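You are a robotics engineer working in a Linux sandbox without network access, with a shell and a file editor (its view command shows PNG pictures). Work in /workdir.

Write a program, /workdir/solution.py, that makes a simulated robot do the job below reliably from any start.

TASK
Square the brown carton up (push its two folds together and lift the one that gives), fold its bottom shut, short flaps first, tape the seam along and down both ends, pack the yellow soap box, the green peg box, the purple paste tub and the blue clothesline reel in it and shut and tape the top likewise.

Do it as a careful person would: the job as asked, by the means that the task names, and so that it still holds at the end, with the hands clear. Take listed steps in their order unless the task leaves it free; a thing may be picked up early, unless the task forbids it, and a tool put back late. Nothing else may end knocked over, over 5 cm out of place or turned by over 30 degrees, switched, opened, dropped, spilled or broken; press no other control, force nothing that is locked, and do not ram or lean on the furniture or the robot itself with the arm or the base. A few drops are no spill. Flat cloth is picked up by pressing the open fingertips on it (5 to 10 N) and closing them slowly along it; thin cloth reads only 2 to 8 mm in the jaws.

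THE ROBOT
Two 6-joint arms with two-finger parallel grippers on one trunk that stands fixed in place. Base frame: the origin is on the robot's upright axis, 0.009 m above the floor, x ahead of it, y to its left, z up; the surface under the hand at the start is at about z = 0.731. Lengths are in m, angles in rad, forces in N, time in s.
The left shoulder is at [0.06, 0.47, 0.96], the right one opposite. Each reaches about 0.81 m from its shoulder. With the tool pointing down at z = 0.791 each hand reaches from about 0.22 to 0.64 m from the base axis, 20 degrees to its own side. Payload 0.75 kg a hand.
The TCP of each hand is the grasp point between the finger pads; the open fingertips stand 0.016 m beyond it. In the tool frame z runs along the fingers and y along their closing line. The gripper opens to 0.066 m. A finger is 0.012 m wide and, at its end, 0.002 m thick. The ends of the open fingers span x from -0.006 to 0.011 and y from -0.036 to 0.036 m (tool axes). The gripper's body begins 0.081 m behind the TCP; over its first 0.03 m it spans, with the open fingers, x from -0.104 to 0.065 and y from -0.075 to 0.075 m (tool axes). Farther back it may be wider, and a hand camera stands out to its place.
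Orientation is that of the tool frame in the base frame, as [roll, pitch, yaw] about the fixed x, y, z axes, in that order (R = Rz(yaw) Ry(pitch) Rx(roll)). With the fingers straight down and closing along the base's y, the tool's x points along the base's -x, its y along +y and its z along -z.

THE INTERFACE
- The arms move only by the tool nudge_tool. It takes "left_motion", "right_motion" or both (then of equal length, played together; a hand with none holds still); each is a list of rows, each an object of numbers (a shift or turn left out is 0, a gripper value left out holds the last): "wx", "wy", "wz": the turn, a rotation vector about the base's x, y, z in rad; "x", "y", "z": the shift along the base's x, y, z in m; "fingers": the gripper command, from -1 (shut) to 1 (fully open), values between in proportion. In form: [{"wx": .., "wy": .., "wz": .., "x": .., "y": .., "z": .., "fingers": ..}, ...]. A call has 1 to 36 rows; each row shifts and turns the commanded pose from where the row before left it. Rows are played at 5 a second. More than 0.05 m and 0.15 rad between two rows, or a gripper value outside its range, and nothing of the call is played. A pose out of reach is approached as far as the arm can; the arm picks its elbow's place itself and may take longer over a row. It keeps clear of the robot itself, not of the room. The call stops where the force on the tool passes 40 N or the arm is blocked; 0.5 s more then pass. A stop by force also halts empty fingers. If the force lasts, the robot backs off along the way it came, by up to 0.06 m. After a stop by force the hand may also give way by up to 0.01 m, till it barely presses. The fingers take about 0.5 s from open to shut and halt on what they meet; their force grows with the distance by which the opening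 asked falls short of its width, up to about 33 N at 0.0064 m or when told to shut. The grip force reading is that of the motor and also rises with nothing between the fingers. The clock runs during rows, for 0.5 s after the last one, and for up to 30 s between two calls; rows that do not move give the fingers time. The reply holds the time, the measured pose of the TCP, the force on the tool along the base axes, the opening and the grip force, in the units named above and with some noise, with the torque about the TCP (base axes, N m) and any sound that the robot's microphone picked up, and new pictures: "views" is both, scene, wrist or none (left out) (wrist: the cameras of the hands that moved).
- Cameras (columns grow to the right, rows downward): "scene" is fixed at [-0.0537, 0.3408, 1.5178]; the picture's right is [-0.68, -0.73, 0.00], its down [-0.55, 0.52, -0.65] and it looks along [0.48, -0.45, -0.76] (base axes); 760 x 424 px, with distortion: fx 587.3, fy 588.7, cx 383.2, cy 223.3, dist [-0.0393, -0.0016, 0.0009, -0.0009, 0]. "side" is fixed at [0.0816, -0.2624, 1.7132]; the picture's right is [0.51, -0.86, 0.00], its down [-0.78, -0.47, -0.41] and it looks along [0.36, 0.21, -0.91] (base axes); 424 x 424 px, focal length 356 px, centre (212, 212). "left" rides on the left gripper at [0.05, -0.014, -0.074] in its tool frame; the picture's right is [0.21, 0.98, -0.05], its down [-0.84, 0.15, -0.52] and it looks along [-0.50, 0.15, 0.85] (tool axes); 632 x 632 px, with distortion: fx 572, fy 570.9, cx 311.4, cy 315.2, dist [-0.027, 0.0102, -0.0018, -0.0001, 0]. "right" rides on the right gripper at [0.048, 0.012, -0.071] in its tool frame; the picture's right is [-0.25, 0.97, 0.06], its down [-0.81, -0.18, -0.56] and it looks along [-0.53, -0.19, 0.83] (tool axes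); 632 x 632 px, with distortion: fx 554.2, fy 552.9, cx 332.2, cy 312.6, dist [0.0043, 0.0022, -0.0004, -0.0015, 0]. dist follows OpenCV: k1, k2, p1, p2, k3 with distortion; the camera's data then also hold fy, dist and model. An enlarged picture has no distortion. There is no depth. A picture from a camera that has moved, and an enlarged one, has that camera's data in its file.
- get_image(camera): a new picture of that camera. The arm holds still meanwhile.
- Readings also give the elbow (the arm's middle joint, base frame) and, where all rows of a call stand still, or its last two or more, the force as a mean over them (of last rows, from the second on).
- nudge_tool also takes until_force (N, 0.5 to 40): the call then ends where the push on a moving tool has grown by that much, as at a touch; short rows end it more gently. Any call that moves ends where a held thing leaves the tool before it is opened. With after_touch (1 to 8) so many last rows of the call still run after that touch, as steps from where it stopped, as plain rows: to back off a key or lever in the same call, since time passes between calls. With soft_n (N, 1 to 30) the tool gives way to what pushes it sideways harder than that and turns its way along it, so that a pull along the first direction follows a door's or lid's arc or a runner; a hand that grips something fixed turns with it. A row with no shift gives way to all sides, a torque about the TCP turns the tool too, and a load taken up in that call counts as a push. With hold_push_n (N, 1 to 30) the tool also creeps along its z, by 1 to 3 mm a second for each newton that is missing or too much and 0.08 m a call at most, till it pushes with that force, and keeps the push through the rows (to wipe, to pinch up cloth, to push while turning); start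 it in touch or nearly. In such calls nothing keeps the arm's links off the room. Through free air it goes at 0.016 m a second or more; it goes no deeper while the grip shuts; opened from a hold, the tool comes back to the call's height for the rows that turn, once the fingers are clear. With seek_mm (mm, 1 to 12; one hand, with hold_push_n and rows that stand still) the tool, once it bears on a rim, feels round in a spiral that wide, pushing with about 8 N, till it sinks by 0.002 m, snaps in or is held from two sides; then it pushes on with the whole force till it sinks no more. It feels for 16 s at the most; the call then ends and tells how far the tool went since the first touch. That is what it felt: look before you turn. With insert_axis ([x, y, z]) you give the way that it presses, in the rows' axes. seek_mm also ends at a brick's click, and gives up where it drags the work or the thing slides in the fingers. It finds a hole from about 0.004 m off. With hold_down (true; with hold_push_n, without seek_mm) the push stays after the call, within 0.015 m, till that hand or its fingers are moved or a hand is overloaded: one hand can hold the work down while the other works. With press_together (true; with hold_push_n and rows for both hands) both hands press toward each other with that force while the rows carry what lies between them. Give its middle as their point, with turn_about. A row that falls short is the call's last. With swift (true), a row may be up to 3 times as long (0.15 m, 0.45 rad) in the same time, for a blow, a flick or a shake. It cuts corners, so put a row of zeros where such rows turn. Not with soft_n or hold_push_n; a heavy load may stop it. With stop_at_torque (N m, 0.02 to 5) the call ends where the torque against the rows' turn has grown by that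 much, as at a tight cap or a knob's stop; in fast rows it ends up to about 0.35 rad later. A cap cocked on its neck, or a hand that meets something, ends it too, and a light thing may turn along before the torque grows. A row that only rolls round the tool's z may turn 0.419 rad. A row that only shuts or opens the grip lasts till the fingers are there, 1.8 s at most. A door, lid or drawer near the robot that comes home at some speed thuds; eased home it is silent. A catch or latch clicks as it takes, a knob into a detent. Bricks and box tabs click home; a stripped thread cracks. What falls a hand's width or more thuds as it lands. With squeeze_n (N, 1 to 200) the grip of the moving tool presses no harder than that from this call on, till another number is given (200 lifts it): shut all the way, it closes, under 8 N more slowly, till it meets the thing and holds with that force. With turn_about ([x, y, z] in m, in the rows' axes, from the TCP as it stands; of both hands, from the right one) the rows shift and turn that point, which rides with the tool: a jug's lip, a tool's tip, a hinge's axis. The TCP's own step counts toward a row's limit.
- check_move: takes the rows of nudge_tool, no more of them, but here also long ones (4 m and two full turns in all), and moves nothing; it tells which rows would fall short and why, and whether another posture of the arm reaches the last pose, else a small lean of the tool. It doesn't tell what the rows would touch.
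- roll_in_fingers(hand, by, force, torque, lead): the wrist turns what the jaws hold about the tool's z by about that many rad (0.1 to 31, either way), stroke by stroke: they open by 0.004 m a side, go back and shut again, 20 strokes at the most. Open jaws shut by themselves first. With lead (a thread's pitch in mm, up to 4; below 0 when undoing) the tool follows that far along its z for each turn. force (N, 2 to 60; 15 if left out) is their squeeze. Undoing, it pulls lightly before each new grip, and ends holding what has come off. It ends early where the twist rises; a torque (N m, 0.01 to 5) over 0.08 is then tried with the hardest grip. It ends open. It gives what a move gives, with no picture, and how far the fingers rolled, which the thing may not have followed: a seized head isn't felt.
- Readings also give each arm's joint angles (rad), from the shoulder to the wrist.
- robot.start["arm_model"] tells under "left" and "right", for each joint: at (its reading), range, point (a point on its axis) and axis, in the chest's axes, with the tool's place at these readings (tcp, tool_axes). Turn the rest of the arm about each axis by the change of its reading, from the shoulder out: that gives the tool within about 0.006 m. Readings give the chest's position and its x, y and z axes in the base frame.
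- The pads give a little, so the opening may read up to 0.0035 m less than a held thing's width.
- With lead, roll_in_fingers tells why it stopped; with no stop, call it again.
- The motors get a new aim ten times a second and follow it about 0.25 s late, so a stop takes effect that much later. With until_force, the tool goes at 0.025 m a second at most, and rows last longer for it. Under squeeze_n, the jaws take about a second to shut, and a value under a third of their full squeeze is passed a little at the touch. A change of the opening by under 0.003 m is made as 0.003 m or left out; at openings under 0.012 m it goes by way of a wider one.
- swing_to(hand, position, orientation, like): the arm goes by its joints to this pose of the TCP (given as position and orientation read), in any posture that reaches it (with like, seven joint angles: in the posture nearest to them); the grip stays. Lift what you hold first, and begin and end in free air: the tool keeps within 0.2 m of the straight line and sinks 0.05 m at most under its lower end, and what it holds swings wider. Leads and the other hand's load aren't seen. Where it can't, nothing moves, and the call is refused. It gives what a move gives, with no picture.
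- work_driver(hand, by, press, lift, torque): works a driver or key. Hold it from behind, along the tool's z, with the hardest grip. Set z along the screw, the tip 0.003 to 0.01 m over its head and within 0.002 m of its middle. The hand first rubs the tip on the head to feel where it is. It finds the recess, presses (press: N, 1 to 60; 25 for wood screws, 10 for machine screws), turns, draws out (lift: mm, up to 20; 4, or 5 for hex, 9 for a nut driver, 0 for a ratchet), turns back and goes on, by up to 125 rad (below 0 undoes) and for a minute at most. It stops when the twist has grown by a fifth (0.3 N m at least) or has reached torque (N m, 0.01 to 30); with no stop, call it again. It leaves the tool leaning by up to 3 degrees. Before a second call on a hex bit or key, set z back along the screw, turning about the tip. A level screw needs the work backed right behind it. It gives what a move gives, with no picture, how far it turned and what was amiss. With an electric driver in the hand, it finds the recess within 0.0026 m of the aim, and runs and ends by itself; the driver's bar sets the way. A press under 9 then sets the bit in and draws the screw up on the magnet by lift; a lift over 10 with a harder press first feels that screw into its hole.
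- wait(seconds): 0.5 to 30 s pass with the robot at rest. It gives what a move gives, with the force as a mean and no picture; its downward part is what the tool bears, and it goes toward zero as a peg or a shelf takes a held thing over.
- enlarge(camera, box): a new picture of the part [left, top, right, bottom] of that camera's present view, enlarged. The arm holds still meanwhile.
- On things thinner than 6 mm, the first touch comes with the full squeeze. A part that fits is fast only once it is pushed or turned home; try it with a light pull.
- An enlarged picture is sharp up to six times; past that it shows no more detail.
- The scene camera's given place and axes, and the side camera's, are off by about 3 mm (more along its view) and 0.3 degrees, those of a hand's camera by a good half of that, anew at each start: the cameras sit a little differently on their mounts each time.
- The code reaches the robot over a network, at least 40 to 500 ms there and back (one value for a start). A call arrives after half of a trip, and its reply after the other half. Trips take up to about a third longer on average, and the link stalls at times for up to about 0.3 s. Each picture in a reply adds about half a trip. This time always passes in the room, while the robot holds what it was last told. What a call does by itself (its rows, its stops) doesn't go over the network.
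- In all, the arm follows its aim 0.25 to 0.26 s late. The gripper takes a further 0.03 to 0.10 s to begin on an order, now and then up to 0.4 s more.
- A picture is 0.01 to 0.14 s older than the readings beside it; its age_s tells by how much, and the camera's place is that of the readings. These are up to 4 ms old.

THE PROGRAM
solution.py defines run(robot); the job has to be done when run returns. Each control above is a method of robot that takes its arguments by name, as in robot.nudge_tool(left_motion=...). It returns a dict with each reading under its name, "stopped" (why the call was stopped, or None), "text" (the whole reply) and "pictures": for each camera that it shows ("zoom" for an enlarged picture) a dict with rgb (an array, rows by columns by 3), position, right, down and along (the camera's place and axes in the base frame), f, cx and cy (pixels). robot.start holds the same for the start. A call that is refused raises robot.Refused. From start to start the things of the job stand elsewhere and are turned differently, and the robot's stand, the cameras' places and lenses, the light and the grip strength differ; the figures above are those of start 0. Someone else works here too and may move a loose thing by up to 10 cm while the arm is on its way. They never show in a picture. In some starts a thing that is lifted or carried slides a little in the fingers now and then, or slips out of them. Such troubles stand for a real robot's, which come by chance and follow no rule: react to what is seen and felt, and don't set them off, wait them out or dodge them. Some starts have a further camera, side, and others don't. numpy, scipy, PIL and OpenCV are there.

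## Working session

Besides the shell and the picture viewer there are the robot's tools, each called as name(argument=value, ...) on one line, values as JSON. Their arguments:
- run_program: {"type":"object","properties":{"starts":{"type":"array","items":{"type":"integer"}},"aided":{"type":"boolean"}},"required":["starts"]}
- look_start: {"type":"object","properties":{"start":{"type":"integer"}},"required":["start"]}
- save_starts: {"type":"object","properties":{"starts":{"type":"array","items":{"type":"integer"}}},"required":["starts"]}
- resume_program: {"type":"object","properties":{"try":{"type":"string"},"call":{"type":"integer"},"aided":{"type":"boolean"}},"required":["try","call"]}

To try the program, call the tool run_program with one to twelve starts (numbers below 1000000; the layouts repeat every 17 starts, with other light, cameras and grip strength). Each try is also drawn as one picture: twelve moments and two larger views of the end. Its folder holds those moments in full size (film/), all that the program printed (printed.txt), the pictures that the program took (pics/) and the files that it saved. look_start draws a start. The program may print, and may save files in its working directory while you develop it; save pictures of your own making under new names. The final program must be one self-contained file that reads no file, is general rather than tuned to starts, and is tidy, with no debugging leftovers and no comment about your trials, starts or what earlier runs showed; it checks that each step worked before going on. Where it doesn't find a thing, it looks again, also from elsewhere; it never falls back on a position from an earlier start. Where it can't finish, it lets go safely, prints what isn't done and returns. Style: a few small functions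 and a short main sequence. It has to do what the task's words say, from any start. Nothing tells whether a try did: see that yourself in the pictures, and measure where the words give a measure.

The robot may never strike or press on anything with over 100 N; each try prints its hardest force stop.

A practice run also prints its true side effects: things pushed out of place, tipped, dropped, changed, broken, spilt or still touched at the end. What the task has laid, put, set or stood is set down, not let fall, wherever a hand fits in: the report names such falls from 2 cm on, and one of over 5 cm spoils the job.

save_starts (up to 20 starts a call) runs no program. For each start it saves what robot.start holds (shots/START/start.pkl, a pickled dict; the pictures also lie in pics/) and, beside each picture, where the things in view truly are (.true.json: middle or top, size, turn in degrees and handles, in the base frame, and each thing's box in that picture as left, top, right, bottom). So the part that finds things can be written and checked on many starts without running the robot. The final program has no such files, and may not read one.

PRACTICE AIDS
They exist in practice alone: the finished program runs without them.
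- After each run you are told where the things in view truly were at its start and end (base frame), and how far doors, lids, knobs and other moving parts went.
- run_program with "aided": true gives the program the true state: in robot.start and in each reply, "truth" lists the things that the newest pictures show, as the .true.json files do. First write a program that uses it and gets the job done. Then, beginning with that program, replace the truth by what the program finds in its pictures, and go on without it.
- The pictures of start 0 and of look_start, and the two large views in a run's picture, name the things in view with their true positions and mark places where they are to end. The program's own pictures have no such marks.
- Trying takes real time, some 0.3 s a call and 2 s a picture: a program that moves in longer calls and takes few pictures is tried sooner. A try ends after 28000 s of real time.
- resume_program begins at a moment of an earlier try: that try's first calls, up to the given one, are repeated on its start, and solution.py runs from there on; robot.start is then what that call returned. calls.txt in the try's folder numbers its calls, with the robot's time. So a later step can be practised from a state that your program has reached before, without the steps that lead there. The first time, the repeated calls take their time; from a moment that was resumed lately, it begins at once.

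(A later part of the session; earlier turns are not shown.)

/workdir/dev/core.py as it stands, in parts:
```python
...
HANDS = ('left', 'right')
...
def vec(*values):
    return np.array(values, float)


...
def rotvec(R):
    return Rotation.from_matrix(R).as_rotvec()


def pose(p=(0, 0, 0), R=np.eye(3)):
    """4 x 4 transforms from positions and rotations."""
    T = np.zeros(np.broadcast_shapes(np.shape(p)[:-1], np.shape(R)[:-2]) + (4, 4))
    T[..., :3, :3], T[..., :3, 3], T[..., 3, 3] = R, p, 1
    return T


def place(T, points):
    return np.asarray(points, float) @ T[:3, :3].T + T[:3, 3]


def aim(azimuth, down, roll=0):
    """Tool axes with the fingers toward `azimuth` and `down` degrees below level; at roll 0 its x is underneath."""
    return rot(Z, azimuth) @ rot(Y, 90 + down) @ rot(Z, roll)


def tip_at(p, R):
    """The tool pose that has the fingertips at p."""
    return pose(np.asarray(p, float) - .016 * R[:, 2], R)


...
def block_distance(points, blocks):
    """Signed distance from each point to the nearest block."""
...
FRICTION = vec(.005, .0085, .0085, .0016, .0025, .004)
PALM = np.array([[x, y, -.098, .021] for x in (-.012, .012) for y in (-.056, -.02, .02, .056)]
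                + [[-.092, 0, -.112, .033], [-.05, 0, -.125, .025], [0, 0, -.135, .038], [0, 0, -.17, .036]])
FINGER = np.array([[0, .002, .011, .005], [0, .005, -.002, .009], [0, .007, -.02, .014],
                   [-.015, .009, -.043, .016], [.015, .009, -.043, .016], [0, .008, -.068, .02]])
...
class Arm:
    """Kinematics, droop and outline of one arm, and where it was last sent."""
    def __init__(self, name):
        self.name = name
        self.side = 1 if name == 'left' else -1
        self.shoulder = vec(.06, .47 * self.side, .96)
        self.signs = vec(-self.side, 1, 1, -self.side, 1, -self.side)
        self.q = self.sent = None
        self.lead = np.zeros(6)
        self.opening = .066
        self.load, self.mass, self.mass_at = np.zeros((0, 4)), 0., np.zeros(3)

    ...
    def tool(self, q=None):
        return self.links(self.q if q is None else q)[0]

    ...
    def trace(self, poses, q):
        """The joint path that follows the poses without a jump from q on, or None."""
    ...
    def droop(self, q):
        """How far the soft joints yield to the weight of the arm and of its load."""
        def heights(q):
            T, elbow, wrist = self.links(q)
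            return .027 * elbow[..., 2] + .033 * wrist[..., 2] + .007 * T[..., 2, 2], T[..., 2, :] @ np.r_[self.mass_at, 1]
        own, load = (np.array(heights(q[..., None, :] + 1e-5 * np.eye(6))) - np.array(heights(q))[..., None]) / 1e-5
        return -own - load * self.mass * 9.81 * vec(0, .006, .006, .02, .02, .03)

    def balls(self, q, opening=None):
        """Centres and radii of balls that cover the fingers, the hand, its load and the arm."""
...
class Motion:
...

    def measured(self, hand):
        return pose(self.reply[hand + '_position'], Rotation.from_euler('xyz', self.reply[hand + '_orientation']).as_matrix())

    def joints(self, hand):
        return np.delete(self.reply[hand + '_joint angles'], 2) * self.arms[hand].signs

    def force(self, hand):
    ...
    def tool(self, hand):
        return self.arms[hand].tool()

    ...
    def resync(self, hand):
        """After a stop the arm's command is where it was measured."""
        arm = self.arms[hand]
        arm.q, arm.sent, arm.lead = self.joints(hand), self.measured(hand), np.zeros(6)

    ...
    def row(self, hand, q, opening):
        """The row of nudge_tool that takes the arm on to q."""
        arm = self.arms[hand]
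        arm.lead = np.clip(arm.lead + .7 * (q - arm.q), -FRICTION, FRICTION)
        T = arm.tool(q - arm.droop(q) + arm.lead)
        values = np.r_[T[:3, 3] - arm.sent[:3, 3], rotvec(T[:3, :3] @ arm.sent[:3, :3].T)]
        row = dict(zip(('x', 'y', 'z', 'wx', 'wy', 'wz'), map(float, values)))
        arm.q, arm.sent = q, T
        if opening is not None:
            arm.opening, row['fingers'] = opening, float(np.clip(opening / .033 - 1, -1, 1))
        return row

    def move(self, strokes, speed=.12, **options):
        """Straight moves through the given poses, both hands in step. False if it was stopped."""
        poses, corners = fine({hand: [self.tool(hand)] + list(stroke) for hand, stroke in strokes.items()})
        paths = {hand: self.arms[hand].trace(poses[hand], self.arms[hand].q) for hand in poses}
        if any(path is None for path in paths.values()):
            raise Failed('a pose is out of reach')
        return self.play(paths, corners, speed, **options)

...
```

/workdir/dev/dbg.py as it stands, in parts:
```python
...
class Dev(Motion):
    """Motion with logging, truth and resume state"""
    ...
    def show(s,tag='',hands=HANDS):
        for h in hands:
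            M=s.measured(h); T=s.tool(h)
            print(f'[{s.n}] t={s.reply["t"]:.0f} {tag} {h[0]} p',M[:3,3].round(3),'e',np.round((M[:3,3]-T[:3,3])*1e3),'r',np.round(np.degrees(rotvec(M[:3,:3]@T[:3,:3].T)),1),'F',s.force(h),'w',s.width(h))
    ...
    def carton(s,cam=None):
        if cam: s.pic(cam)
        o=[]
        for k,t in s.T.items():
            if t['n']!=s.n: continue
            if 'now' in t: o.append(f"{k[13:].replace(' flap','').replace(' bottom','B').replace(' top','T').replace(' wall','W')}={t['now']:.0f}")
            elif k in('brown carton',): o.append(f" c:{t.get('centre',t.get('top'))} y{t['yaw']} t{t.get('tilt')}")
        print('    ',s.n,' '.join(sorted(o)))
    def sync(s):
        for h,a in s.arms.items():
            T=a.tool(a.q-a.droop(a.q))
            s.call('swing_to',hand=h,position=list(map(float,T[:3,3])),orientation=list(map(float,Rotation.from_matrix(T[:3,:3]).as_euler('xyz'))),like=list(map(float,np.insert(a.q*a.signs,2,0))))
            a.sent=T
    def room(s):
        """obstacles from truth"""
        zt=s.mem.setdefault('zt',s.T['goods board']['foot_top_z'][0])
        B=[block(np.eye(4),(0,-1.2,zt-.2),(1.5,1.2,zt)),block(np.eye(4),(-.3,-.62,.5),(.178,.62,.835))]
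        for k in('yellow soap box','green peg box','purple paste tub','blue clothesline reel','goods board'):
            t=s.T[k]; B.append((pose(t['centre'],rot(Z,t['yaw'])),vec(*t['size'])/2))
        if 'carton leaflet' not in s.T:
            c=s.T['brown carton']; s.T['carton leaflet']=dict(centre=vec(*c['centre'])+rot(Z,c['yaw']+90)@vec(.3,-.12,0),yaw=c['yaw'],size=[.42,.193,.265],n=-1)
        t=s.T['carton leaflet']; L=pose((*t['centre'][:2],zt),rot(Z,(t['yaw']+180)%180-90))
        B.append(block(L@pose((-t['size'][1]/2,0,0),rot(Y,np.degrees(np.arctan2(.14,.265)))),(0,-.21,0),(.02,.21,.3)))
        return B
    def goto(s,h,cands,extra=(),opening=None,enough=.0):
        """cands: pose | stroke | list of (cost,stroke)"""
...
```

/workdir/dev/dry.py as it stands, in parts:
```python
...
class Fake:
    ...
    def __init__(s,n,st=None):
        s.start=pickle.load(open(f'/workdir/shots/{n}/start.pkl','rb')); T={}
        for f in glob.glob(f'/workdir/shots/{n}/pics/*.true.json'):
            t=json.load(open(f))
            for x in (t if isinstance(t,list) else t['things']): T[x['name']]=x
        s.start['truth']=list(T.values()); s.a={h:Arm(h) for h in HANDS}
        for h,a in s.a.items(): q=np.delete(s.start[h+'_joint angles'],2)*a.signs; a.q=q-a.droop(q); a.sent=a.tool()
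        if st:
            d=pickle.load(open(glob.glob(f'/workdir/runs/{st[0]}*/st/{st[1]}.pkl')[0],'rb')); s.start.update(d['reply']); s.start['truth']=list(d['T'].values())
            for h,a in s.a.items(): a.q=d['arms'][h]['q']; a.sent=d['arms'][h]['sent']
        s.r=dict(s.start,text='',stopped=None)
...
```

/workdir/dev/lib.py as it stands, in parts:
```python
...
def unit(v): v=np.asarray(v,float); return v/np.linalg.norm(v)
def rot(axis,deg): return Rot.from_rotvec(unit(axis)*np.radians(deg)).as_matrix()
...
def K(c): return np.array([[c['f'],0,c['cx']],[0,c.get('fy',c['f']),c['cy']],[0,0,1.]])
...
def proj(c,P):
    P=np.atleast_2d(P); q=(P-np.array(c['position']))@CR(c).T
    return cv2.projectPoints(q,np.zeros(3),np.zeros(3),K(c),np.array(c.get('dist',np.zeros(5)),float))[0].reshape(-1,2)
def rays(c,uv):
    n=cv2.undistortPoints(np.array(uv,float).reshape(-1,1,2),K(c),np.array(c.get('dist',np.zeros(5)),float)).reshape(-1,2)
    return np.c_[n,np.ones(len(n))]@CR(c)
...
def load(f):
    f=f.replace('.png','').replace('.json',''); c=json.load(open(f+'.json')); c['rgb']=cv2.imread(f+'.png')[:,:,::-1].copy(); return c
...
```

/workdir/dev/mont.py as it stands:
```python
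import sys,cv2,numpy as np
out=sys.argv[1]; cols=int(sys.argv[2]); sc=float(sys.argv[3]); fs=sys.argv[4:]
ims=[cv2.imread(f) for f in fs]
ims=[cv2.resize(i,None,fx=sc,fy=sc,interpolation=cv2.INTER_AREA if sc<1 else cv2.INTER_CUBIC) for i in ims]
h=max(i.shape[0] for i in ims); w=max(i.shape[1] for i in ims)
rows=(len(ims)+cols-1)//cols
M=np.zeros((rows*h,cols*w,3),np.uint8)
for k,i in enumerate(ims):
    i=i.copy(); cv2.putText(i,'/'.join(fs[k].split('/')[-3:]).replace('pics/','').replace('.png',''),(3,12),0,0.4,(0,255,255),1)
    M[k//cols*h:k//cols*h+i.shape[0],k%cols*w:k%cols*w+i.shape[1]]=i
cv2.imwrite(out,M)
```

View /workdir/pics/a.png

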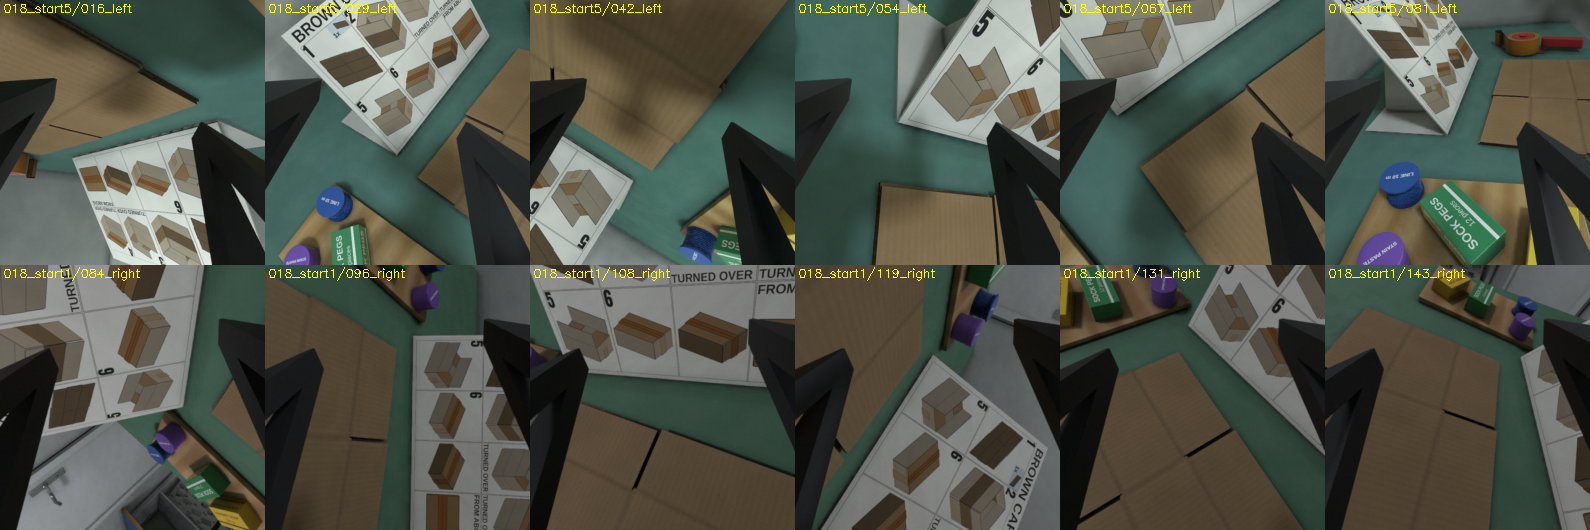

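```bash
cd /workdir && cat > dev/calan.py <<'EOF'
import sys; sys.path.insert(0,'/workdir/dev')
from dbg import *
from lib import K
sift=cv2.SIFT_create(contrastThreshold=.02)
RES=.0007
def rect(c,L):
    u,v=np.meshgrid(np.arange(-.27,.27,RES),np.arange(-.2,.2,RES)); P=place(L,np.stack([u,v,0*u],-1).reshape(-1,3))
    uv=proj(c,P); z=(P-c['position'])@vec(*c['along'])/np.linalg.norm(P-c['position'],axis=1); uv[z<.7]=-9
    uv=uv.reshape(u.shape+(2,)).astype(np.float32)
    im=cv2.remap(cv2.cvtColor(c['rgb'],cv2.COLOR_RGB2GRAY),uv[...,0],uv[...,1],cv2.INTER_CUBIC)
    k,d=sift.detectAndCompute(im,None); p=np.array([x.pt for x in k]).reshape(-1,2)*RES+[-.27,-.2]
    return im,p,d
def match(a,b):
    if a[2] is None or len(a[1])<5: return np.zeros((0,2)),np.zeros((0,2))
    ms=[m for m,n in cv2.BFMatcher().knnMatch(a[2],b[2],k=2) if m.distance<.8*n.distance]
    p=a[1][[m.queryIdx for m in ms]]; q=b[1][[m.trainIdx for m in ms]]; ok=np.linalg.norm(p-q,axis=1)<.07; p,q=p[ok],q[ok]
    if len(p)<8: return p[:0],q[:0]
    H,i=cv2.findHomography(p*1e3,q*1e3,cv2.RANSAC,1.2); i=i.ravel()>0; return p[i],q[i]
def tri(c1,u1,c2,u2):
    o=[]
    for a,b in zip(unit(rays(c1,u1)),unit(rays(c2,u2))):
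        A=np.eye(3)-np.outer(a,a); B=np.eye(3)-np.outer(b,b); o.append(np.linalg.solve(A+B,A@c1['position']+B@c2['position']))
    return np.array(o)
def P3(L,p): return place(L,np.c_[p,np.zeros(len(p))])
def analyse(run):
    D,T=pickle.load(open(run+'/cal.pkl','rb')); t=T['carton leaflet']; print(t)
    L=pose(vec(*t['centre']),rot(Z,t['yaw'])@rot(X,-125))
    zs=[d[1] for d in D if d[0]=='zscene'][1]; zd=[d[1] for d in D if d[0]=='zside'][1]
    for it in range(2):
        a,b=rect(zs,L),rect(zd,L); p,q=match(a,b); P=tri(zs,proj(zs,P3(L,p)),zd,proj(zd,P3(L,q)))
        n=np.linalg.svd(P-P.mean(0))[2][2]; n*=np.sign(n@L[:3,2]); x=unit(np.cross(n,Z)); x*=np.sign(x@L[:3,0])
        L=pose(L[:3,3]+n*((P.mean(0)-L[:3,3])@n),np.c_[x,np.cross(n,x),n]); print(len(P),n,np.degrees(np.arcsin(n[2])),L[:3,3],((P-P.mean(0))@n).std())
    cv2.imwrite('pics/b.png',np.hstack([a[0],b[0]]))
    ref=rect(zs,L); out=[]
    for h,c,q,M,lead in D:
        if h not in HANDS: continue
        p,r=match(rect(c,L),ref)
        if len(p)<40: continue
        uv=proj(c,P3(L,p)); C=pose(c['position'],np.array([c['right'],c['down'],c['along']]).T); I=np.linalg.inv(C)
        ok,rv,tv=cv2.solvePnP(P3(L,r),uv,K(c),np.array(c['dist'],float),rotvec(I[:3,:3]),I[:3,3].copy(),True)
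        Ct=np.linalg.inv(pose(tv.ravel(),Rotation.from_rotvec(rv.ravel()).as_matrix())); Tt=Ct@I@M
        out.append((h,q,M,Tt,lead,c,uv,r,L))
        if len(sys.argv)>2: print(h[0],len(p),q.round(1),'dp',np.round((Tt-M)[:3,3]*1e3),'dr',np.degrees(rotvec(Tt[:3,:3]@M[:3,:3].T)).round(1),'dq',np.degrees(Arm(h).trace(Tt[None],q)[0]-Arm(h).trace(M[None],q)[0]).round(1) if Arm(h).trace(Tt[None],q) is not None and Arm(h).trace(M[None],q) is not None else '')
    pickle.dump(out,open('/tmp/cal_'+os.path.basename(run)+'.pkl','wb'))
if __name__=='__main__': analyse(sys.argv[1])
EOF
python3 dev/calan.py runs/018_start5 v; python3 dev/calan.py runs/018_start1
```

```text
{'name': 'carton leaflet', 'centre': [0.736, -0.197, 0.875], 'size': [0.42, 0.193, 0.265], 'yaw': -89.0, 'tilt': 0, 'foot_top_z': [0.742, 1.008], 'n': 120}
143 [ 0.8642  0.0208 -0.5026] -30.17490063225453 [ 0.716  -0.1975  0.8866] 0.00021762089435544343
150 [ 0.8641  0.0211 -0.5028] -30.185762400145364 [ 0.716  -0.1975  0.8866] 0.00021367990084034547
l 62 [-0.8  0.5  1.8 -0.6  0.1  1. ] dp [2. 6. 6.] dr [-1.2  1.8  2.4] dq [ 0.8 -1.1  0.5  0.   1.1 -2.6]
l 66 [-0.8  0.4  2.  -0.9 -0.1  0.8] dp [2. 7. 7.] dr [-1.1  1.9  2.4] dq [  0.8  -1.4   0.3 -14.1   1.4  11.6]
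l 82 [-0.9  0.2  1.9  0.7 -0.1  3. ] dp [7. 9. 4.] dr [-1.2  2.1  1.8] dq [  1.2  -0.7  -0.1   7.5   0.5 -10. ]
l 75 [-0.8  0.1  1.9  1.   0.   2.8] dp [6. 9. 2.] dr [-1.6  2.1  1.6] dq 
l 91 [-1.   0.8  0.7  1.   1.1  1.7] dp [ 3.  8. -1.] dr [-1.3  2.1  0.9] dq [ 0.9 -1.3  1.4 -2.4 -0.1 -0.3]
l 54 [-1.2  1.1  0.4  1.   1.1  2.3] dp [ 3.  7. -1.] dr [-0.9  1.9  1. ] dq 
l 49 [-0.7  0.5  1.9  1.1  0.1 -0.2] dp [2. 8. 4.] dr [-1.4  1.6  2.3] dq [  1.   -0.9   0.4 -13.8   0.1  11.3]
l 62 [-1.   0.4  2.2  1.8  0.7 -1.2] dp [ 2. 11.  4.] dr [-0.9  1.4  2.5] dq [ 1.  -1.7  0.7 -3.4 -0.6  1.5]
l 95 [-0.9  0.3  1.9 -0.8 -0.5 -2.4] dp [ 6. 12.  2.] dr [-1.4  2.1  1.7] dq [ 1.3 -1.   0.1 -2.5  1.7  0.3]
l 41 [-0.8  0.7  1.6 -0.8 -0.3 -2.9] dp [ 4. 12.  2.] dr [-1.6  1.9  1.8] dq [ 1.2 -1.1  0.8 -1.5  1.2 -0.8]
l 71 [-0.9  0.1  2.3 -0.4 -0.7 -2.8] dp [ 7. 12.  3.] dr [-1.1  2.   2.1] dq [ 1.5 -1.4  0.2 -1.4  2.  -0.8]
l 100 [-0.9  0.2  2.1  0.3 -0.4 -1.9] dp [8. 8. 6.] dr [-1.   2.   2.2] dq [ 1.1 -1.  -0.2  0.5  1.5 -3.1]
l 45 [-0.5  0.4  2.2  1.  -0.9 -2.6] dp [11.  8.  8.] dr [-1.   1.5  2.5] dq [ 1.3 -1.  -0.3 -0.2  0.7 -2.8]
l 63 [-0.4  0.4  1.9  1.5 -0.8 -1.7] dp [ 6.  5. 10.] dr [-1.3  1.4  2.5] dq [ 0.8 -1.1  0.2 -0.9  0.  -2.4]
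l 46 [-1.1  0.9  0.8  0.7  0.6 -2.8] dp [5. 7. 3.] dr [-0.9  2.2  1.4] dq [ 0.8 -0.9  0.4 -2.8  0.7  0.4]
l 74 [-0.8  0.5  1.  -0.3  1.4 -0.3] dp [1. 2. 9.] dr [-1.2  2.1  1. ] dq [ 1.   0.1 -1.4 -2.2  1.7 -0.7]
r 62 [ 0.   0.3  1.7  0.7  1.5 -0.9] dp [3. 0. 4.] dr [ 1.1 -1.  -1.1] dq [-0.5 -0.6  0.4  1.3 -0.6 -0.5]
r 52 [ 0.6  0.5  0.9 -0.2  1.4 -1.2] dp [-3.  0.  4.] dr [ 2.1 -0.3  0.5] dq [-0.5 -1.9  2.5  1.9 -2.1 -0.3]
r 88 [ 0.8  0.5  0.9 -0.8  1.4 -1.4] dp [-5.  0.  2.] dr [1.7 0.3 0.7] dq [-0.1 -1.8  2.2  1.4 -1.4  0.7]
r 66 [ 0.5  0.4  1.5 -0.2  1.1 -0.7] dp [-2.  2.  4.] dr [ 2.  -0.1 -0.2] dq [-0.4 -1.   0.7  1.9 -0.9 -0.6]
r 67 [ 0.5 -0.2  2.6 -1.6  0.   0.7] dp [-4. -0.  5.] dr [1.7 1.1 0.1] dq [ -0.9  -1.7   0.1  78.6  -0.9 -77.9]
r 71 [ 0.8  0.1  2.4 -0.5 -0.6  2.1] dp [ 1. -2. 12.] dr [ 2.1  0.5 -0.8] dq [-0.3 -1.6  0.2 -0.  -0.3  1.8]
r 62 [ 0.8  0.   2.3 -1.1 -0.3  2.3] dp [-2.  0. 10.] dr [ 2.   0.9 -0.3] dq [-0.3 -1.4  0.3 -1.1 -1.1  2.8]
r 155 [ 0.6  0.   2.2 -0.6 -0.5  2.9] dp [-2. -3.  8.] dr [ 2.1 -0.4 -0.5] dq [-0.2 -1.1  0.8  1.8 -1.3 -0.5]
r 66 [ 0.5  0.2  1.9  0.4 -0.1  2.8] dp [-1. -5.  7.] dr [ 1.5 -0.7 -1.3] dq [-0.2 -1.2  1.   0.7 -1.2  0.7]
r 50 [ 0.9  0.3  1.7  1.3 -0.6  1.7] dp [-3. -9.  3.] dr [ 1.  -0.  -1.7] dq [ 0.2 -1.2  1.4  0.3 -1.7  1.2]
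r 41 [0.5 0.3 1.7 1.4 0.1 1.5] dp [-1. -8.  4.] dr [ 0.9  0.2 -2. ] dq [-0.2 -1.2  1.3  2.9 -1.3 -1.3]
r 122 [ 1.1  0.   2.2  0.5 -0.3  1.3] dp [ 3. -1. 12.] dr [ 1.7  0.6 -1.7] dq [ 0.1 -1.3 -0.6  4.8  0.4 -2.8]
r 50 [ 1.1  0.2  2.1 -0.   0.1  1.3] dp [-3. -1.  8.] dr [ 2.2  0.5 -0.6] dq [ 0.  -1.4  1.   4.5 -1.5 -3.1]
r 128 [ 1.2  0.1  2.2  1.3 -0.4  0.6] dp [ 2. -3.  9.] dr [ 0.9  0.6 -2. ] dq [ 0.  -1.2 -0.4  4.8 -0.6 -3. ]
r 160 [ 0.6 -0.   2.4  1.6  0.3 -0.9] dp [ 2. -3.  9.] dr [ 0.5  0.6 -1.8] dq [-0.3 -1.8 -0.2 -5.8 -0.4  7.7]
r 51 [ 0.9  0.3  2.2  1.4 -0.7 -2.3] dp [-3. -6.  6.] dr [ 0.3  0.4 -1.9] dq [ 0.1 -1.5  0.3  3.3 -0.7 -1.9]
r 49 [ 0.3 -0.   2.2 -0.7 -0.2 -2.2] dp [-2. -2.  8.] dr [ 1.7 -0.5 -0.6] dq [-0.3 -1.3  0.6 -0.4 -0.6  1.7]
r 49 [ 1.2  0.3  1.7 -1.5  0.8 -2. ] dp [-2. -2.  4.] dr [1.3 2.1 0.1] dq [-0.3 -1.3 -0.1  3.2 -1.2 -1.6]
r 71 [ 1.1  0.4  2.4  0.9 -1.3  2.6] dp [-1. -8.  9.] dr [ 0.9  0.1 -1.9] dq [ 0.3 -2.   0.6  2.4 -0.  -0.9]
r 84 [-0.1  0.3  2.2 -1.4 -1.6  2.9] dp [-0. -4. 10.] dr [ 1.8 -0.6 -0.6] dq [-0.6 -0.7  0.4  1.2 -1.4  0.1]
{'name': 'carton leaflet', 'centre': [0.769, -0.118, 0.876], 'size': [0.42, 0.193, 0.265], 'yaw': -83.0, 'tilt': 0, 'foot_top_z': [0.743, 1.008], 'n': 115}
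173 [ 0.8709  0.108  -0.4795] -28.65137310132535 [ 0.7593 -0.1192  0.8813] 0.0004840593514203775
178 [ 0.8699  0.1065 -0.4816] -28.78835484854801 [ 0.7595 -0.1192  0.8813] 0.00042765885454911504
```

```bash
cd /workdir && cat > dev/calfit.py <<'EOF'
import sys; sys.path.insert(0,'/workdir/dev')
from dbg import *
for run in sys.argv[1:]:
  O=pickle.load(open(f'/tmp/cal_{run}.pkl','rb')); L=O[0][8]; pre=[]
  for h,q,M,Tt,lead,c,uv,r,L in O:
    a=Arm(h); C=pose(c['position'],np.array([c['right'],c['down'],c['along']]).T); k=np.linspace(0,len(r)-1,40).astype(int)
    n=rays(c,uv[k])@C[:3,:3]
    pre.append((h=='right',a,q,np.linalg.inv(a.tool(q))@C,n[:,:2]/n[:,2:],np.c_[r[k],np.zeros(40)],a.droop(q),lead/FRICTION))
  def se3(x): return pose(x[:3],Rotation.from_rotvec(x[3:]).as_matrix())
  for name,w in dict(off=(0,0,0,0),grav=(1,0,0,0),gsign=(0,1,0,0),back=(0,0,1,0),scale=(0,0,0,1),gg=(1,1,0,0),all=(1,1,1,1)).items():
    def res(x,raw=False):
        Lw=L@se3(x[:6]); o=[]
        for i,a,q,Mc,n,r,g,s in pre:
            y=x[7+36*i:43+36*i].reshape(6,6); gs=np.tanh(g/vec(1,.002,.002,.0005,.0005,1))
            C=a.tool(q+y[0]+w[0]*y[2]*g/.01+w[1]*y[3]*gs+w[2]*y[4]*s+w[3]*y[5]*q)@Mc@se3(y[1]); p=place(np.linalg.inv(C)@Lw,r*(1+x[6])); o.append(((p[:,:2]/p[:,2:]-n)*560).ravel())
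        o=np.concatenate(o)
        sig=np.r_[[.003]*3,[.01]*3,.005,np.tile(np.r_[[.03]*6,[.0017]*3,[.003]*3,[.02]*24],2)]
        return o if raw else np.r_[o/4,x/sig]
    x=optimize.least_squares(res,np.zeros(79),x_scale=.01).x
    print(run,name,len(O),'rms px',res(x,1).std().round(2),'L',(x[:3]*1e3).round(1),np.degrees(x[3:6]).round(1),x[6].round(4))
    if name in('off','all'):
      for i in(0,1):
        y=x[7+36*i:43+36*i].reshape(6,6); print('    ',*[np.degrees(y[j]).round(1) for j in((0,2,3,4,5) if name=='all' else (0,))],(y[1,:3]*1e3).round(1),np.degrees(y[1,3:]).round(1))
EOF
time python3 dev/calfit.py 018_start5 018_start1
```

```text
018_start5 off 36 rms px 0.79 L [-4.3 -3.1  6.5] [ 0.5 -0.2 -0.4] 0.0022
     [ 1.3 -0.6  0.5 -2.   0.2 -0.5] [-1.8 -0.6 -0.8] [-0.1  0.1  0. ]
     [-0.1 -0.  -0.4  1.3 -1.1 -0.3] [0.3 1.4 1.1] [ 0.3 -0.   0. ]
018_start5 grav 36 rms px 0.75 L [-3.2 -3.6  4.4] [ 0.6 -0.2 -0.3] 0.0013
018_start5 gsign 36 rms px 0.78 L [-4.2 -3.4  6.5] [ 0.5 -0.2 -0.3] 0.0025
018_start5 back 36 rms px 0.73 L [-3.7 -3.7  6.2] [ 0.5 -0.2 -0.4] 0.003
018_start5 scale 36 rms px 0.75 L [-3.1 -1.8  2.7] [ 0.5 -0.1 -0.3] -0.0025
018_start5 gg 36 rms px 0.75 L [-3.3 -3.5  4.2] [ 0.6 -0.2 -0.3] 0.0012
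018_start5 all 36 rms px 0.66 L [-2.3 -3.   2.4] [ 0.6 -0.1 -0.3] -0.0005
     [ 0.9 -0.1  0.2 -2.   0.2 -0.4] [-0.  -0.1  0.1 -0.2 -0.1 -0. ] [ 0.  -0.   0.1 -0.  -0.1 -0. ] [ 0. -0.  0.  0. -0.  0.] [-0.2  0.  -0.1 -0.   0.   0. ] [-1.4  0.3 -1.5] [-0.1  0.   0. ]
     [-0.1 -0.7  0.5  1.3 -1.1 -0.2] [-0.   0.2 -0.  -0.  -0.2 -0. ] [ 0.  -0.3  0.2  0.   0.  -0. ] [ 0.  0.  0. -0.  0. -0.] [ 0.  -0.1 -0.2 -0.  -0.2  0. ] [0.1 1.2 0.6] [0.3 0.1 0.1]
018_start1 off 20 rms px 0.77 L [ 2.1 -1.1 -9.3] [-1.   0.4 -0.2] -0.0098
     [ 0.   0.2 -0.   0.3  1.2  0.1] [-1.  -1.8 -1.8] [ 0.1 -0.  -0. ]
     [-0.6  0.5 -0.5  1.8  1.2  2.9] [0.7 0.  0.6] [ 0. -0.  0.]
018_start1 grav 20 rms px 0.76 L [ 1.9 -1.3 -7.5] [-1.   0.3 -0.1] -0.0073
018_start1 gsign 20 rms px 0.77 L [ 2.  -1.2 -9.3] [-1.   0.4 -0.2] -0.0096
018_start1 back 20 rms px 0.75 L [ 2.3 -1.2 -8.5] [-1.   0.4 -0.2] -0.0089
018_start1 scale 20 rms px 0.77 L [ 1.6 -1.4 -3.9] [-1.   0.3 -0.1] -0.0049
018_start1 gg 20 rms px 0.75 L [ 3.  -1.6 -6.8] [-1.   0.4 -0.1] -0.0064
018_start1 all 20 rms px 0.7 L [ 1.7 -1.8 -2.5] [-0.9  0.3 -0. ] -0.0017
     [ 0.5 -0.4  0.2  0.2  1.   0.5] [-0.   0.2 -0.7 -0.4 -0.3 -0. ] [-0.  -0.2  0.1  0.   0.2 -0. ] [-0.1 -0.  -0.  -0.1 -0.2  0. ] [ 0.2  0.3  0.5 -0.1  0.3  0. ] [-0.2 -1.8 -0.7] [0.1 0.1 0.1]
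     [-0.6  0.7 -0.6  1.8  1.2  3. ] [-0.   0.1 -0.3  0.1 -0.4 -0. ] [ 0.   0.3 -0.3 -0.1  0.1 -0. ] [ 0. -0. -0.  0. -0. -0.] [-0.3 -0.5  0.  -0.1 -0.2 -0. ] [ 0.6 -0.9  0.8] [0.1 0.  0. ]
real	0m18.301s
user	0m27.689s
sys	0m0.117s
```

```bash
cd /workdir && python3 - <<'EOF'
s=open('dev/core.py').read()
s=s.replace("        self.lead = np.zeros(6)\n","        self.offset, self.lead = np.zeros(6), np.zeros(6)\n")
s=s.replace("T = arm.tool(q - arm.droop(q) + arm.lead)","T = arm.tool(q - arm.offset - arm.droop(q) + arm.lead)")
s=s.replace('''    def measured(self, hand):
        return pose(self.reply[hand + '_position'], Rotation.from_euler('xyz', self.reply[hand + '_orientation']).as_matrix())

    def joints(self, hand):
        return np.delete(self.reply[hand + '_joint angles'], 2) * self.arms[hand].signs
''','''    def reading(self, hand):
        return pose(self.reply[hand + '_position'], Rotation.from_euler('xyz', self.reply[hand + '_orientation']).as_matrix())

    def joints(self, hand):
        """The true joint angles: the readings corrected by the motors' offsets."""
        arm = self.arms[hand]
        return np.delete(self.reply[hand + '_joint angles'], 2) * arm.signs + arm.offset

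    def measured(self, hand):
        return self.arms[hand].tool(self.joints(hand))
''')
s=s.replace("self.joints(hand), self.measured(hand), np.zeros(6)","self.joints(hand), self.reading(hand), np.zeros(6)")
open('dev/core.py','w').write(s)
s=open('dev/dbg.py').read()
s=s.replace("T=a.tool(a.q-a.droop(a.q))","T=a.tool(a.q-a.offset-a.droop(a.q))")
s=s.replace("zt=s.mem.setdefault('zt',s.T['goods board']['foot_top_z'][0])","zt=s.mem.setdefault('zt',s.T['brown carton']['foot_top_z'][0])")
s=s.replace("            t=s.T[k]; B.append","            if k in s.T: t=s.T[k]; B.append")
s+='''    def offsets(s,left,right):
        for h,o in (('left',left),('right',right)): s.arms[h].offset=np.radians(o); s.arms[h].q=s.joints(h)
'''
open('dev/dbg.py','w').write(s)
s=open('dev/dry.py').read()
s=s.replace("a.q=d['arms'][h]['q'];","a.q=d['arms'][h]['q']-d['arms'][h]['offset'];")
open('dev/dry.py','w').write(s)
EOF
python3 - <<'EOF'
import sys; sys.path.insert(0,'/workdir/dev')
from dbg import *
d=pickle.load(open('/workdir/runs/017_start5/st/7.pkl','rb'))
class R: start=dict(d['reply'],pictures={})
m=Dev(R,('017',7)); m.offsets([1.1,-.5,.4,-2,.2,-.5],[-.1,-.3,-.1,1.3,-1.1,-.3])
a=m.arms['left']; c,r=a.balls(a.q); print(place(a.tool(),(0,0,.016)))
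for b in m.room(): g=block_distance(c[0],[b])-r; print(g.min().round(4),g.argmin())
EOF
```

```text
[0.4414 0.0531 0.7578]
0.0136 0
0.1699 34
0.0064 15
0.0498 20
0.1218 20
0.0847 20
0.0291 2
0.1638 20
```

```bash
cd /workdir && python3 - <<'EOF'
s=open('dev/core.py').read()
s=s.replace("""for y in (-.056, -.02, .02, .056)]
""","""for y in (-.056, -.02, .02, .056)]
                + [[x, y, -.09, .012] for x in (-.018, .018) for y in (-.068, .068)]
""")
open('dev/core.py','w').write(s)
EOF
cat > solution.py <<'EOF'
import sys; sys.path.insert(0,'/workdir/dev')
from dbg import *
def run(robot):
    m=Dev(robot); m.offsets([1.1,-.5,.4,-2,.2,-.5],[-.1,-.3,-.1,1.3,-1.1,-.3]); m.sync()
    c=m.T['brown carton']; zt=c['foot_top_z'][0]; az=c['yaw']+90; C=m.mem['C']=pose((*c['centre'][:2],zt),rot(Z,az))
    m.T['carton leaflet']={'centre': [0.736, -0.197, 0.875], 'size': [0.42, 0.193, 0.265], 'yaw': -89.0,'n':-1}
    P=lambda x,y,z,R: C@tip_at((x,y,z),R)
    RL=aim(-90,68,-90); RL2=aim(-90,54,-90); RR=aim(90,66,90)
    arc=lambda a,r=.163,dy=0: P(0,-.12+dy-r*np.cos(np.radians(a)),.002+r*np.sin(np.radians(a)),RR)
    m.goto('left',[P(0,.135,.08,RL),P(0,.135,.004,RL),P(0,.018,.004,RL2)],opening=0); m.goto('right',[P(0,-.305,.08,RR),P(0,-.305,.004,RR),arc(100),arc(150)],opening=0)
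    m.move(dict(left=[P(0,.135,-.002,RL)],right=[P(0,-.305,-.002,RR)]),.04); m.show()
    m.move(dict(left=[P(0,.12,.001,RL)],right=[P(0,-.283,.002,RR)]),.05); m.show(); m.carton('side')
    m.move(dict(right=[arc(a) for a in range(0,31,5)]),.05); m.show(); m.carton('side')
    m.move(dict(right=[arc(a,.163-.0003*(a-30),-(a-30)*.002) for a in range(35,81,5)],left=[P(0,.12-(a-30)*.002,.002,aim(-90,68-(a-30)*.28,-90)) for a in range(35,81,5)]),.08); m.show(); m.carton('side')
    m.move(dict(right=[arc(a,.148,-.1) for a in range(85,101,5)]),.08,views='scene'); m.show(); m.carton('side')
EOF
python3 dev/dry.py 5 | grep -v '^\[\|c:'
```

```text
   goto left cand [0] cost 0.1 [-0.73  0.69  1.33 -0.38  0.9  -0.5 ] [-0.83  1.04  1.01 -0.67  0.73 -0.37]
   goto right cand [0] cost 0.07 [-0.02  0.29  2.06  0.56  0.87 -0.37] [0.72 0.62 1.46 0.42 0.81 0.5 ]
```

run_program(starts=[5], aided=true)

```text
start 5: the program ran to its end; ended at 25 s after 15 calls; force stops 1, the hardest at 47 N; side effects: parcel right is still touched; parcel left is still touched; picture: runs/019_start5/film.png
truly, at the start (base frame, m): brown carton middle [0.429, -0.085, 0.744], turned -92.0 degrees; yellow soap box middle [0.455, 0.213, 0.772], turned 85.0 degrees; brown carton inside top [0.385, -0.084, 0.831], turned -92.0 degrees; green peg box middle [0.558, 0.206, 0.774], turned -37.0 degrees; purple paste tub middle [0.629, 0.265, 0.774], turned 51.0 degrees; blue clothesline reel middle [0.656, 0.163, 0.774], turned 21.0 degrees; goods board middle [0.553, 0.207, 0.749], turned -85.0 degrees; brown carton left bottom flap middle [0.341, -0.047, 0.751], turned to 0.0 degrees (shut 90.0, open 0.0); brown carton front bottom flap middle [0.336, -0.082, 0.744],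 turned to 0.0 degrees (shut 90.0, open 0.0); brown carton back bottom flap middle [0.329, -0.252, 0.754], turned to 0.0 degrees (shut 90.0, open 0.0); brown carton left wall middle [0.431, -0.05, 0.751], turned to 2.0 degrees (shut 90.0, open 0.0); brown carton right bottom flap middle [0.332, -0.287, 0.747], turned to -0.0 degrees (shut 90.0, open 0.0); brown carton back wall middle [0.423, -0.255, 0.754], turned to 178.0 degrees (shut 90.0, open 0.0); brown carton left top flap middle [0.52, -0.054, 0.751], turned to 0.0 degrees (shut 90.0, open 0.0); brown carton front top flap middle [0.523, -0.089, 0.744], turned to 0.0 degrees (shut 90.0, open 0.0); brown carton back top flap middle [0.517, -0.259, 0.754], turned to 0.0 degrees (shut 90.0, open 0.0)
truly, at the end (base frame, m): brown carton middle [0.481, -0.102, 0.788], turned -97.0 degrees; yellow soap box middle [0.455, 0.213, 0.772], turned 85.0 degrees; brown carton inside top [0.441, -0.065, 0.868], turned -97.0 degrees; green peg box middle [0.558, 0.206, 0.774], turned -37.0 degrees; purple paste tub middle [0.629, 0.265, 0.774], turned 51.0 degrees; blue clothesline reel middle [0.656, 0.163, 0.774], turned 21.0 degrees; brown carton left wall middle [0.485, -0.067, 0.781], turned to 2.1 degrees (shut 90.0, open 0.0); brown carton right wall middle [0.458, -0.29, 0.865], turned to 2.1 degrees (shut 90.0, open 0.0); brown carton left bottom flap middle [0.396, -0.056, 0.781], turned to 0.0 degrees (shut 90.0, open 0.0); brown carton right bottom flap middle [0.369, -0.279, 0.865], turned to -0.0 degrees (shut 90.0, open 0.0); brown carton left top flap middle [0.575, -0.077, 0.781], turned to 0.0 degrees (shut 90.0, open 0.0); brown carton back wall middle [0.462, -0.255, 0.859], turned to 177.9 degrees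 (shut 90.0, open 0.0); brown carton front bottom flap middle [0.388, -0.09, 0.788], turned to 0.0 degrees (shut 90.0, open 0.0); brown carton back bottom flap middle [0.369, -0.244, 0.859], turned to 0.0 degrees (shut 90.0, open 0.0); brown carton front top flap middle [0.574, -0.113, 0.788], turned to 0.0 degrees (shut 90.0, open 0.0); brown carton back top flap middle [0.556, -0.266, 0.859], turned to 0.0 degrees (shut 90.0, open 0.0)
truly, parts that move: brown carton left bottom flap turns from 90 (shut) to 0 (open) degrees: 0 at the start, 0 to 0 on the way, 0 at the end; brown carton front bottom flap turns from 90 (shut) to 0 (open) degrees: 0 at the start, 0 to 0 on the way, 0 at the end; brown carton back bottom flap turns from 90 (shut) to 0 (open) degrees: 0 at the start, 0 to 0 on the way, 0 at the end; brown carton left wall turns from 90 (shut) to 0 (open) degrees: 2 at the start, 2 to 2.1 on the way, 2.1 at the end; brown carton right bottom flap turns from 90 (shut) to 0 (open) degrees: -0 at the start, -0 to -0 on the way, -0 at the end; brown carton back wall turns from 90 (shut) to 0 (open) degrees: 178 at the start, 177.9 to 178 on the way, 177.9 at the end; brown carton left top flap turns from 90 (shut) to 0 (open) degrees: 0 at the start, 0 to 0 on the way, 0 at the end; brown carton front top flap turns from 90 (shut) to 0 (open) degrees: 0 at the start, 0 to 0 on the way, 0 at the end
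   goto left cand [0] cost 0.1 [-0.73  0.69  1.33 -0.38  0.9  -0.5 ] [-0.83  1.04  1.01 -0.67  0.73 -0.37]
   goto right cand [0] cost 0.07 [-0.02  0.29  2.06  0.56  0.87 -0.37] [0.72 0.62 1.46 0.42 0.81 0.5 ]
[7] t=14  l p [0.432 0.055 0.759] e [-1. -1.  4.] r [-0.2 -0.3 -0.2] F [-1.8  2.5  4.8] w 0.0
[7] t=14  r p [ 0.418 -0.397  0.76 ] e [-0. -0.  5.] r [ 0.3 -0.2  0.3] F [-6.8 -1.4 17.2] w 0.0
[8] t=15  l p [0.436 0.041 0.763] e [3. 0. 5.] r [-0.2 -0.4 -0.1] F [-4.8  6.3  2. ] w 0.0
[8] t=15  r p [ 0.418 -0.379  0.76 ] e [-1. -5.  1.] r [-0.2  0.1 -0.3] F [-4.2 -2.8  4.1] w 0.0
     9  c:[0.43, -0.086, 0.744] y-92.0 t0 backB=0 backW=178 frontB=0 frontT=0 leftB=0 leftT=0 leftW=2 rightB=-0 rightT=-0
[10] t=19  l p [0.437 0.044 0.762] e [3. 3. 4.] r [ 0.2 -0.2 -0.1] F [-4.8  8.7  3.7] w 0.0
[10] t=19  r p [ 0.424 -0.37   0.839] e [  5. -17.  -1.] r [-0.6 -0.3 -1.8] F [-2.2 -8.4 -2.8] w 0.0
     11  c:[0.433, -0.082, 0.767] y-92.0 t11 backB=0 backW=178 frontB=0 frontT=0 leftB=0 leftT=0 leftW=2 rightB=-0 rightT=-0
   [12] TXT stopped in row 10 (left hand): the force on the tool passed its limit at 47 N (the readings are from after the stop); the commanded pose is now the measured one ['stops so far: 1, the hardest at 47 N', 'stopped in row 10 (left hand): the force on the tool passed its limit at 47 N (the readings are from after the stop); the commanded pose is now the measured one']
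[12] t=22  l p [0.488 0.007 0.759] e [0. 0. 0.] r [0. 0. 0.] F [-1.6  1.8  2.3] w 0.0
[12] t=22  r p [ 0.434 -0.385  0.91 ] e [0. 0. 0.] r [0. 0. 0.] F [ 1.4 -0.4  0.3] w 0.0
     13  c:[0.471, -0.116, 0.788] y-97.0 t21 backB=0 backT=0 backW=178 frontB=0 frontT=0 leftB=0 leftT=0 leftW=2 rightB=-0 rightT=-0
   [14] TXT stopped in row 7 (right hand): the arm was blocked (hand on something outside); the commanded pose is now the measured one ['stops so far: 2, the hardest at 47 N', 'stopped in row 7 (right hand): the arm was blocked (hand on something outside); the commanded pose is now the measured one']
[14] t=24  l p [0.497 0.021 0.76 ] e [ 9. 14.  0.] r [0.9 0.3 0.4] F [-2.   3.7  2.2] w 0.0
[14] t=24  r p [ 0.447 -0.371  0.912] e [0. 0. 0.] r [0. 0. 0.] F [ 4.1 -0.8 -1.3] w 0.0
     15  c:[0.481, -0.102, 0.788] y-97.0 t21 backB=0 backT=0 backW=178 frontB=0 frontT=0 leftB=0 leftT=0 leftW=2 rightB=-0 rightT=-0
```

```bash
cd /workdir && cut -c1-230 runs/006_start16/printed.txt | sed -n 3,22p; python3 dev/mont.py pics/a.png 3 .8 runs/006_start16/pics/003_{left,right}.png runs/019_start5/pics/*_scene.png; ls runs/006_start16/pics/*.png
```

```text
[2] t=6.8  l p [0.3083 0.0073 0.7592] e [-4.   1.   4.1] r [ 1.3  1.3 -0.6] F [-0.2 -0.9  1.9] w 0.0 25.8 
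[2] t=6.8  r p [ 0.3924 -0.437   0.7725] e [ 1.2  4.3 15.1] r [-0.9  0.1  0.9] F [-4.6  0.7 18.1] w 0.0 25.6 
[3] t=8.2  l p [ 0.3153 -0.003   0.7557] e [-0.4 10.3  0.6] r [ 2.1  1.6 -0.3] F [-6.1 11.8  8.6] w 0.0 25.8 
[3] t=8.2  r p [ 0.3875 -0.4208  0.7637] e [ 1.  -6.1  6.3] r [-1.7  0.4  0.3] F [ 3.4 -4.9  0.8] w 0.0 25.7 
     3 back B=0; back T=0; back wall=178; brown carton inside:[0.293, -0.138, 0.829] y-80.0 tNone; brown carton:[0.337, -0.13, 0.742] y-80.0 t0; front B=0; front T=0; left B=0; left T=0; left wall=2; red tape gun:[0.418, -0.522, 0
[4] t=11.4  r p [ 0.3861 -0.4179  0.8133] e [  1.3 -12.6   1.9] r [-1.7  1.1 -1.1] F [ 4.  -7.3 -3.3] w 0.0 25.6 
     5 back B=0; back T=0; back wall=178; brown carton inside:[0.291, -0.127, 0.843] y-80.0 tNone; brown carton:[0.337, -0.129, 0.757] y-80.0 t7; front B=0; front T=0; left B=0; left T=0; left wall=2; red tape gun:[0.418, -0.522, 
[6] t=14.5  r p [ 0.3787 -0.3897  0.8589] e [ -1.4 -11.4  -0. ] r [-1.8  1.6 -0.8] F [ 1.3 -6.6 -0.5] w 0.0 25.8 
     7 back B=0; back T=0; back wall=143; brown carton inside:[0.293, -0.139, 0.829] y-80.0 tNone; brown carton:[0.336, -0.131, 0.743] y-80.0 t0; front B=0; front T=0; left B=0; left T=0; left wall=37; red tape gun:[0.418, -0.522,
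[8] t=18.5  r p [ 0.3705 -0.3237  0.9124] e [  2.1 -11.4   6.5] r [-1.7  1.1 -0.9] F [-1.  -7.4  6.8] w 0.0 25.5 
     9 back B=0; back T=0; back wall=112; brown carton:[0.338, -0.132, 0.743] y-80.0 t0; front B=0; front T=0; left B=0; left T=0; left wall=68; right B=-0; right T=-0; right wall=68
[10] t=21.7  r p [ 0.3857 -0.4041  0.8339] e [ 1.8 -4.   9.7] r [-1.7  0.5 -0.1] F [ 1.5 -2.7  3.2] w 0.0 26.0 
     11 back B=0; back wall=153; brown carton inside:[0.294, -0.139, 0.829] y-80.0 tNone; brown carton:[0.338, -0.131, 0.742] y-80.0 t0; front T=0; left B=0; left T=0; left wall=27; red tape gun:[0.418, -0.522, 0.77] y-2.0 t0; rig
     13 back B=0; back wall=153; brown carton inside:[0.294, -0.139, 0.829] y-80.0 tNone; brown carton:[0.338, -0.131, 0.742] y-80.0 t0; front T=0; left B=0; left T=0; left wall=27; red tape gun:[0.418, -0.522, 0.77] y-2.0 t0; rig
runs/006_start16/pics/000_left.png
runs/006_start16/pics/000_right.png
runs/006_start16/pics/000_scene.png
runs/006_start16/pics/000_side.png
runs/006_start16/pics/004_left.png
runs/006_start16/pics/004_right.png
runs/006_start16/pics/004_scene.png
runs/006_start16/pics/006_side.png
runs/006_start16/pics/009_side.png
runs/006_start16/pics/010_right.png
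runs/006_start16/pics/010_scene.png
runs/006_start16/pics/011_side.png
runs/006_start16/pics/012_scene.png
runs/006_start16/pics/013_side.png
runs/006_start16/pics/016_side.png[ WARN:0@0.008] global loadsave.cpp:275 findDecoder imread_('runs/006_start16/pics/003_left.png'): can't open/read file: check file path/integrity
[ WARN:0@0.009] global loadsave.cpp:275 findDecoder imread_('runs/006_start16/pics/003_right.png'): can't open/read file: check file path/integrity
Traceback (most recent call last):
  File "/workdir/dev/mont.py", line 4, in <module>
    ims=[cv2.resize(i,None,fx=sc,fy=sc,interpolation=cv2.INTER_AREA if sc<1 else cv2.INTER_CUBIC) for i in ims]
         ~~~~~~~~~~^^^^^^^^^^^^^^^^^^^^^^^^^^^^^^^^^^^^^^^^^^^^^^^^^^^^^^^^^^^^^^^^^^^^^^^^^^^^^^
cv2.error: OpenCV(4.12.0) /io/opencv/modules/imgproc/src/resize.cpp:4208: error: (-215:Assertion failed) !ssize.empty() in function 'resize'
```

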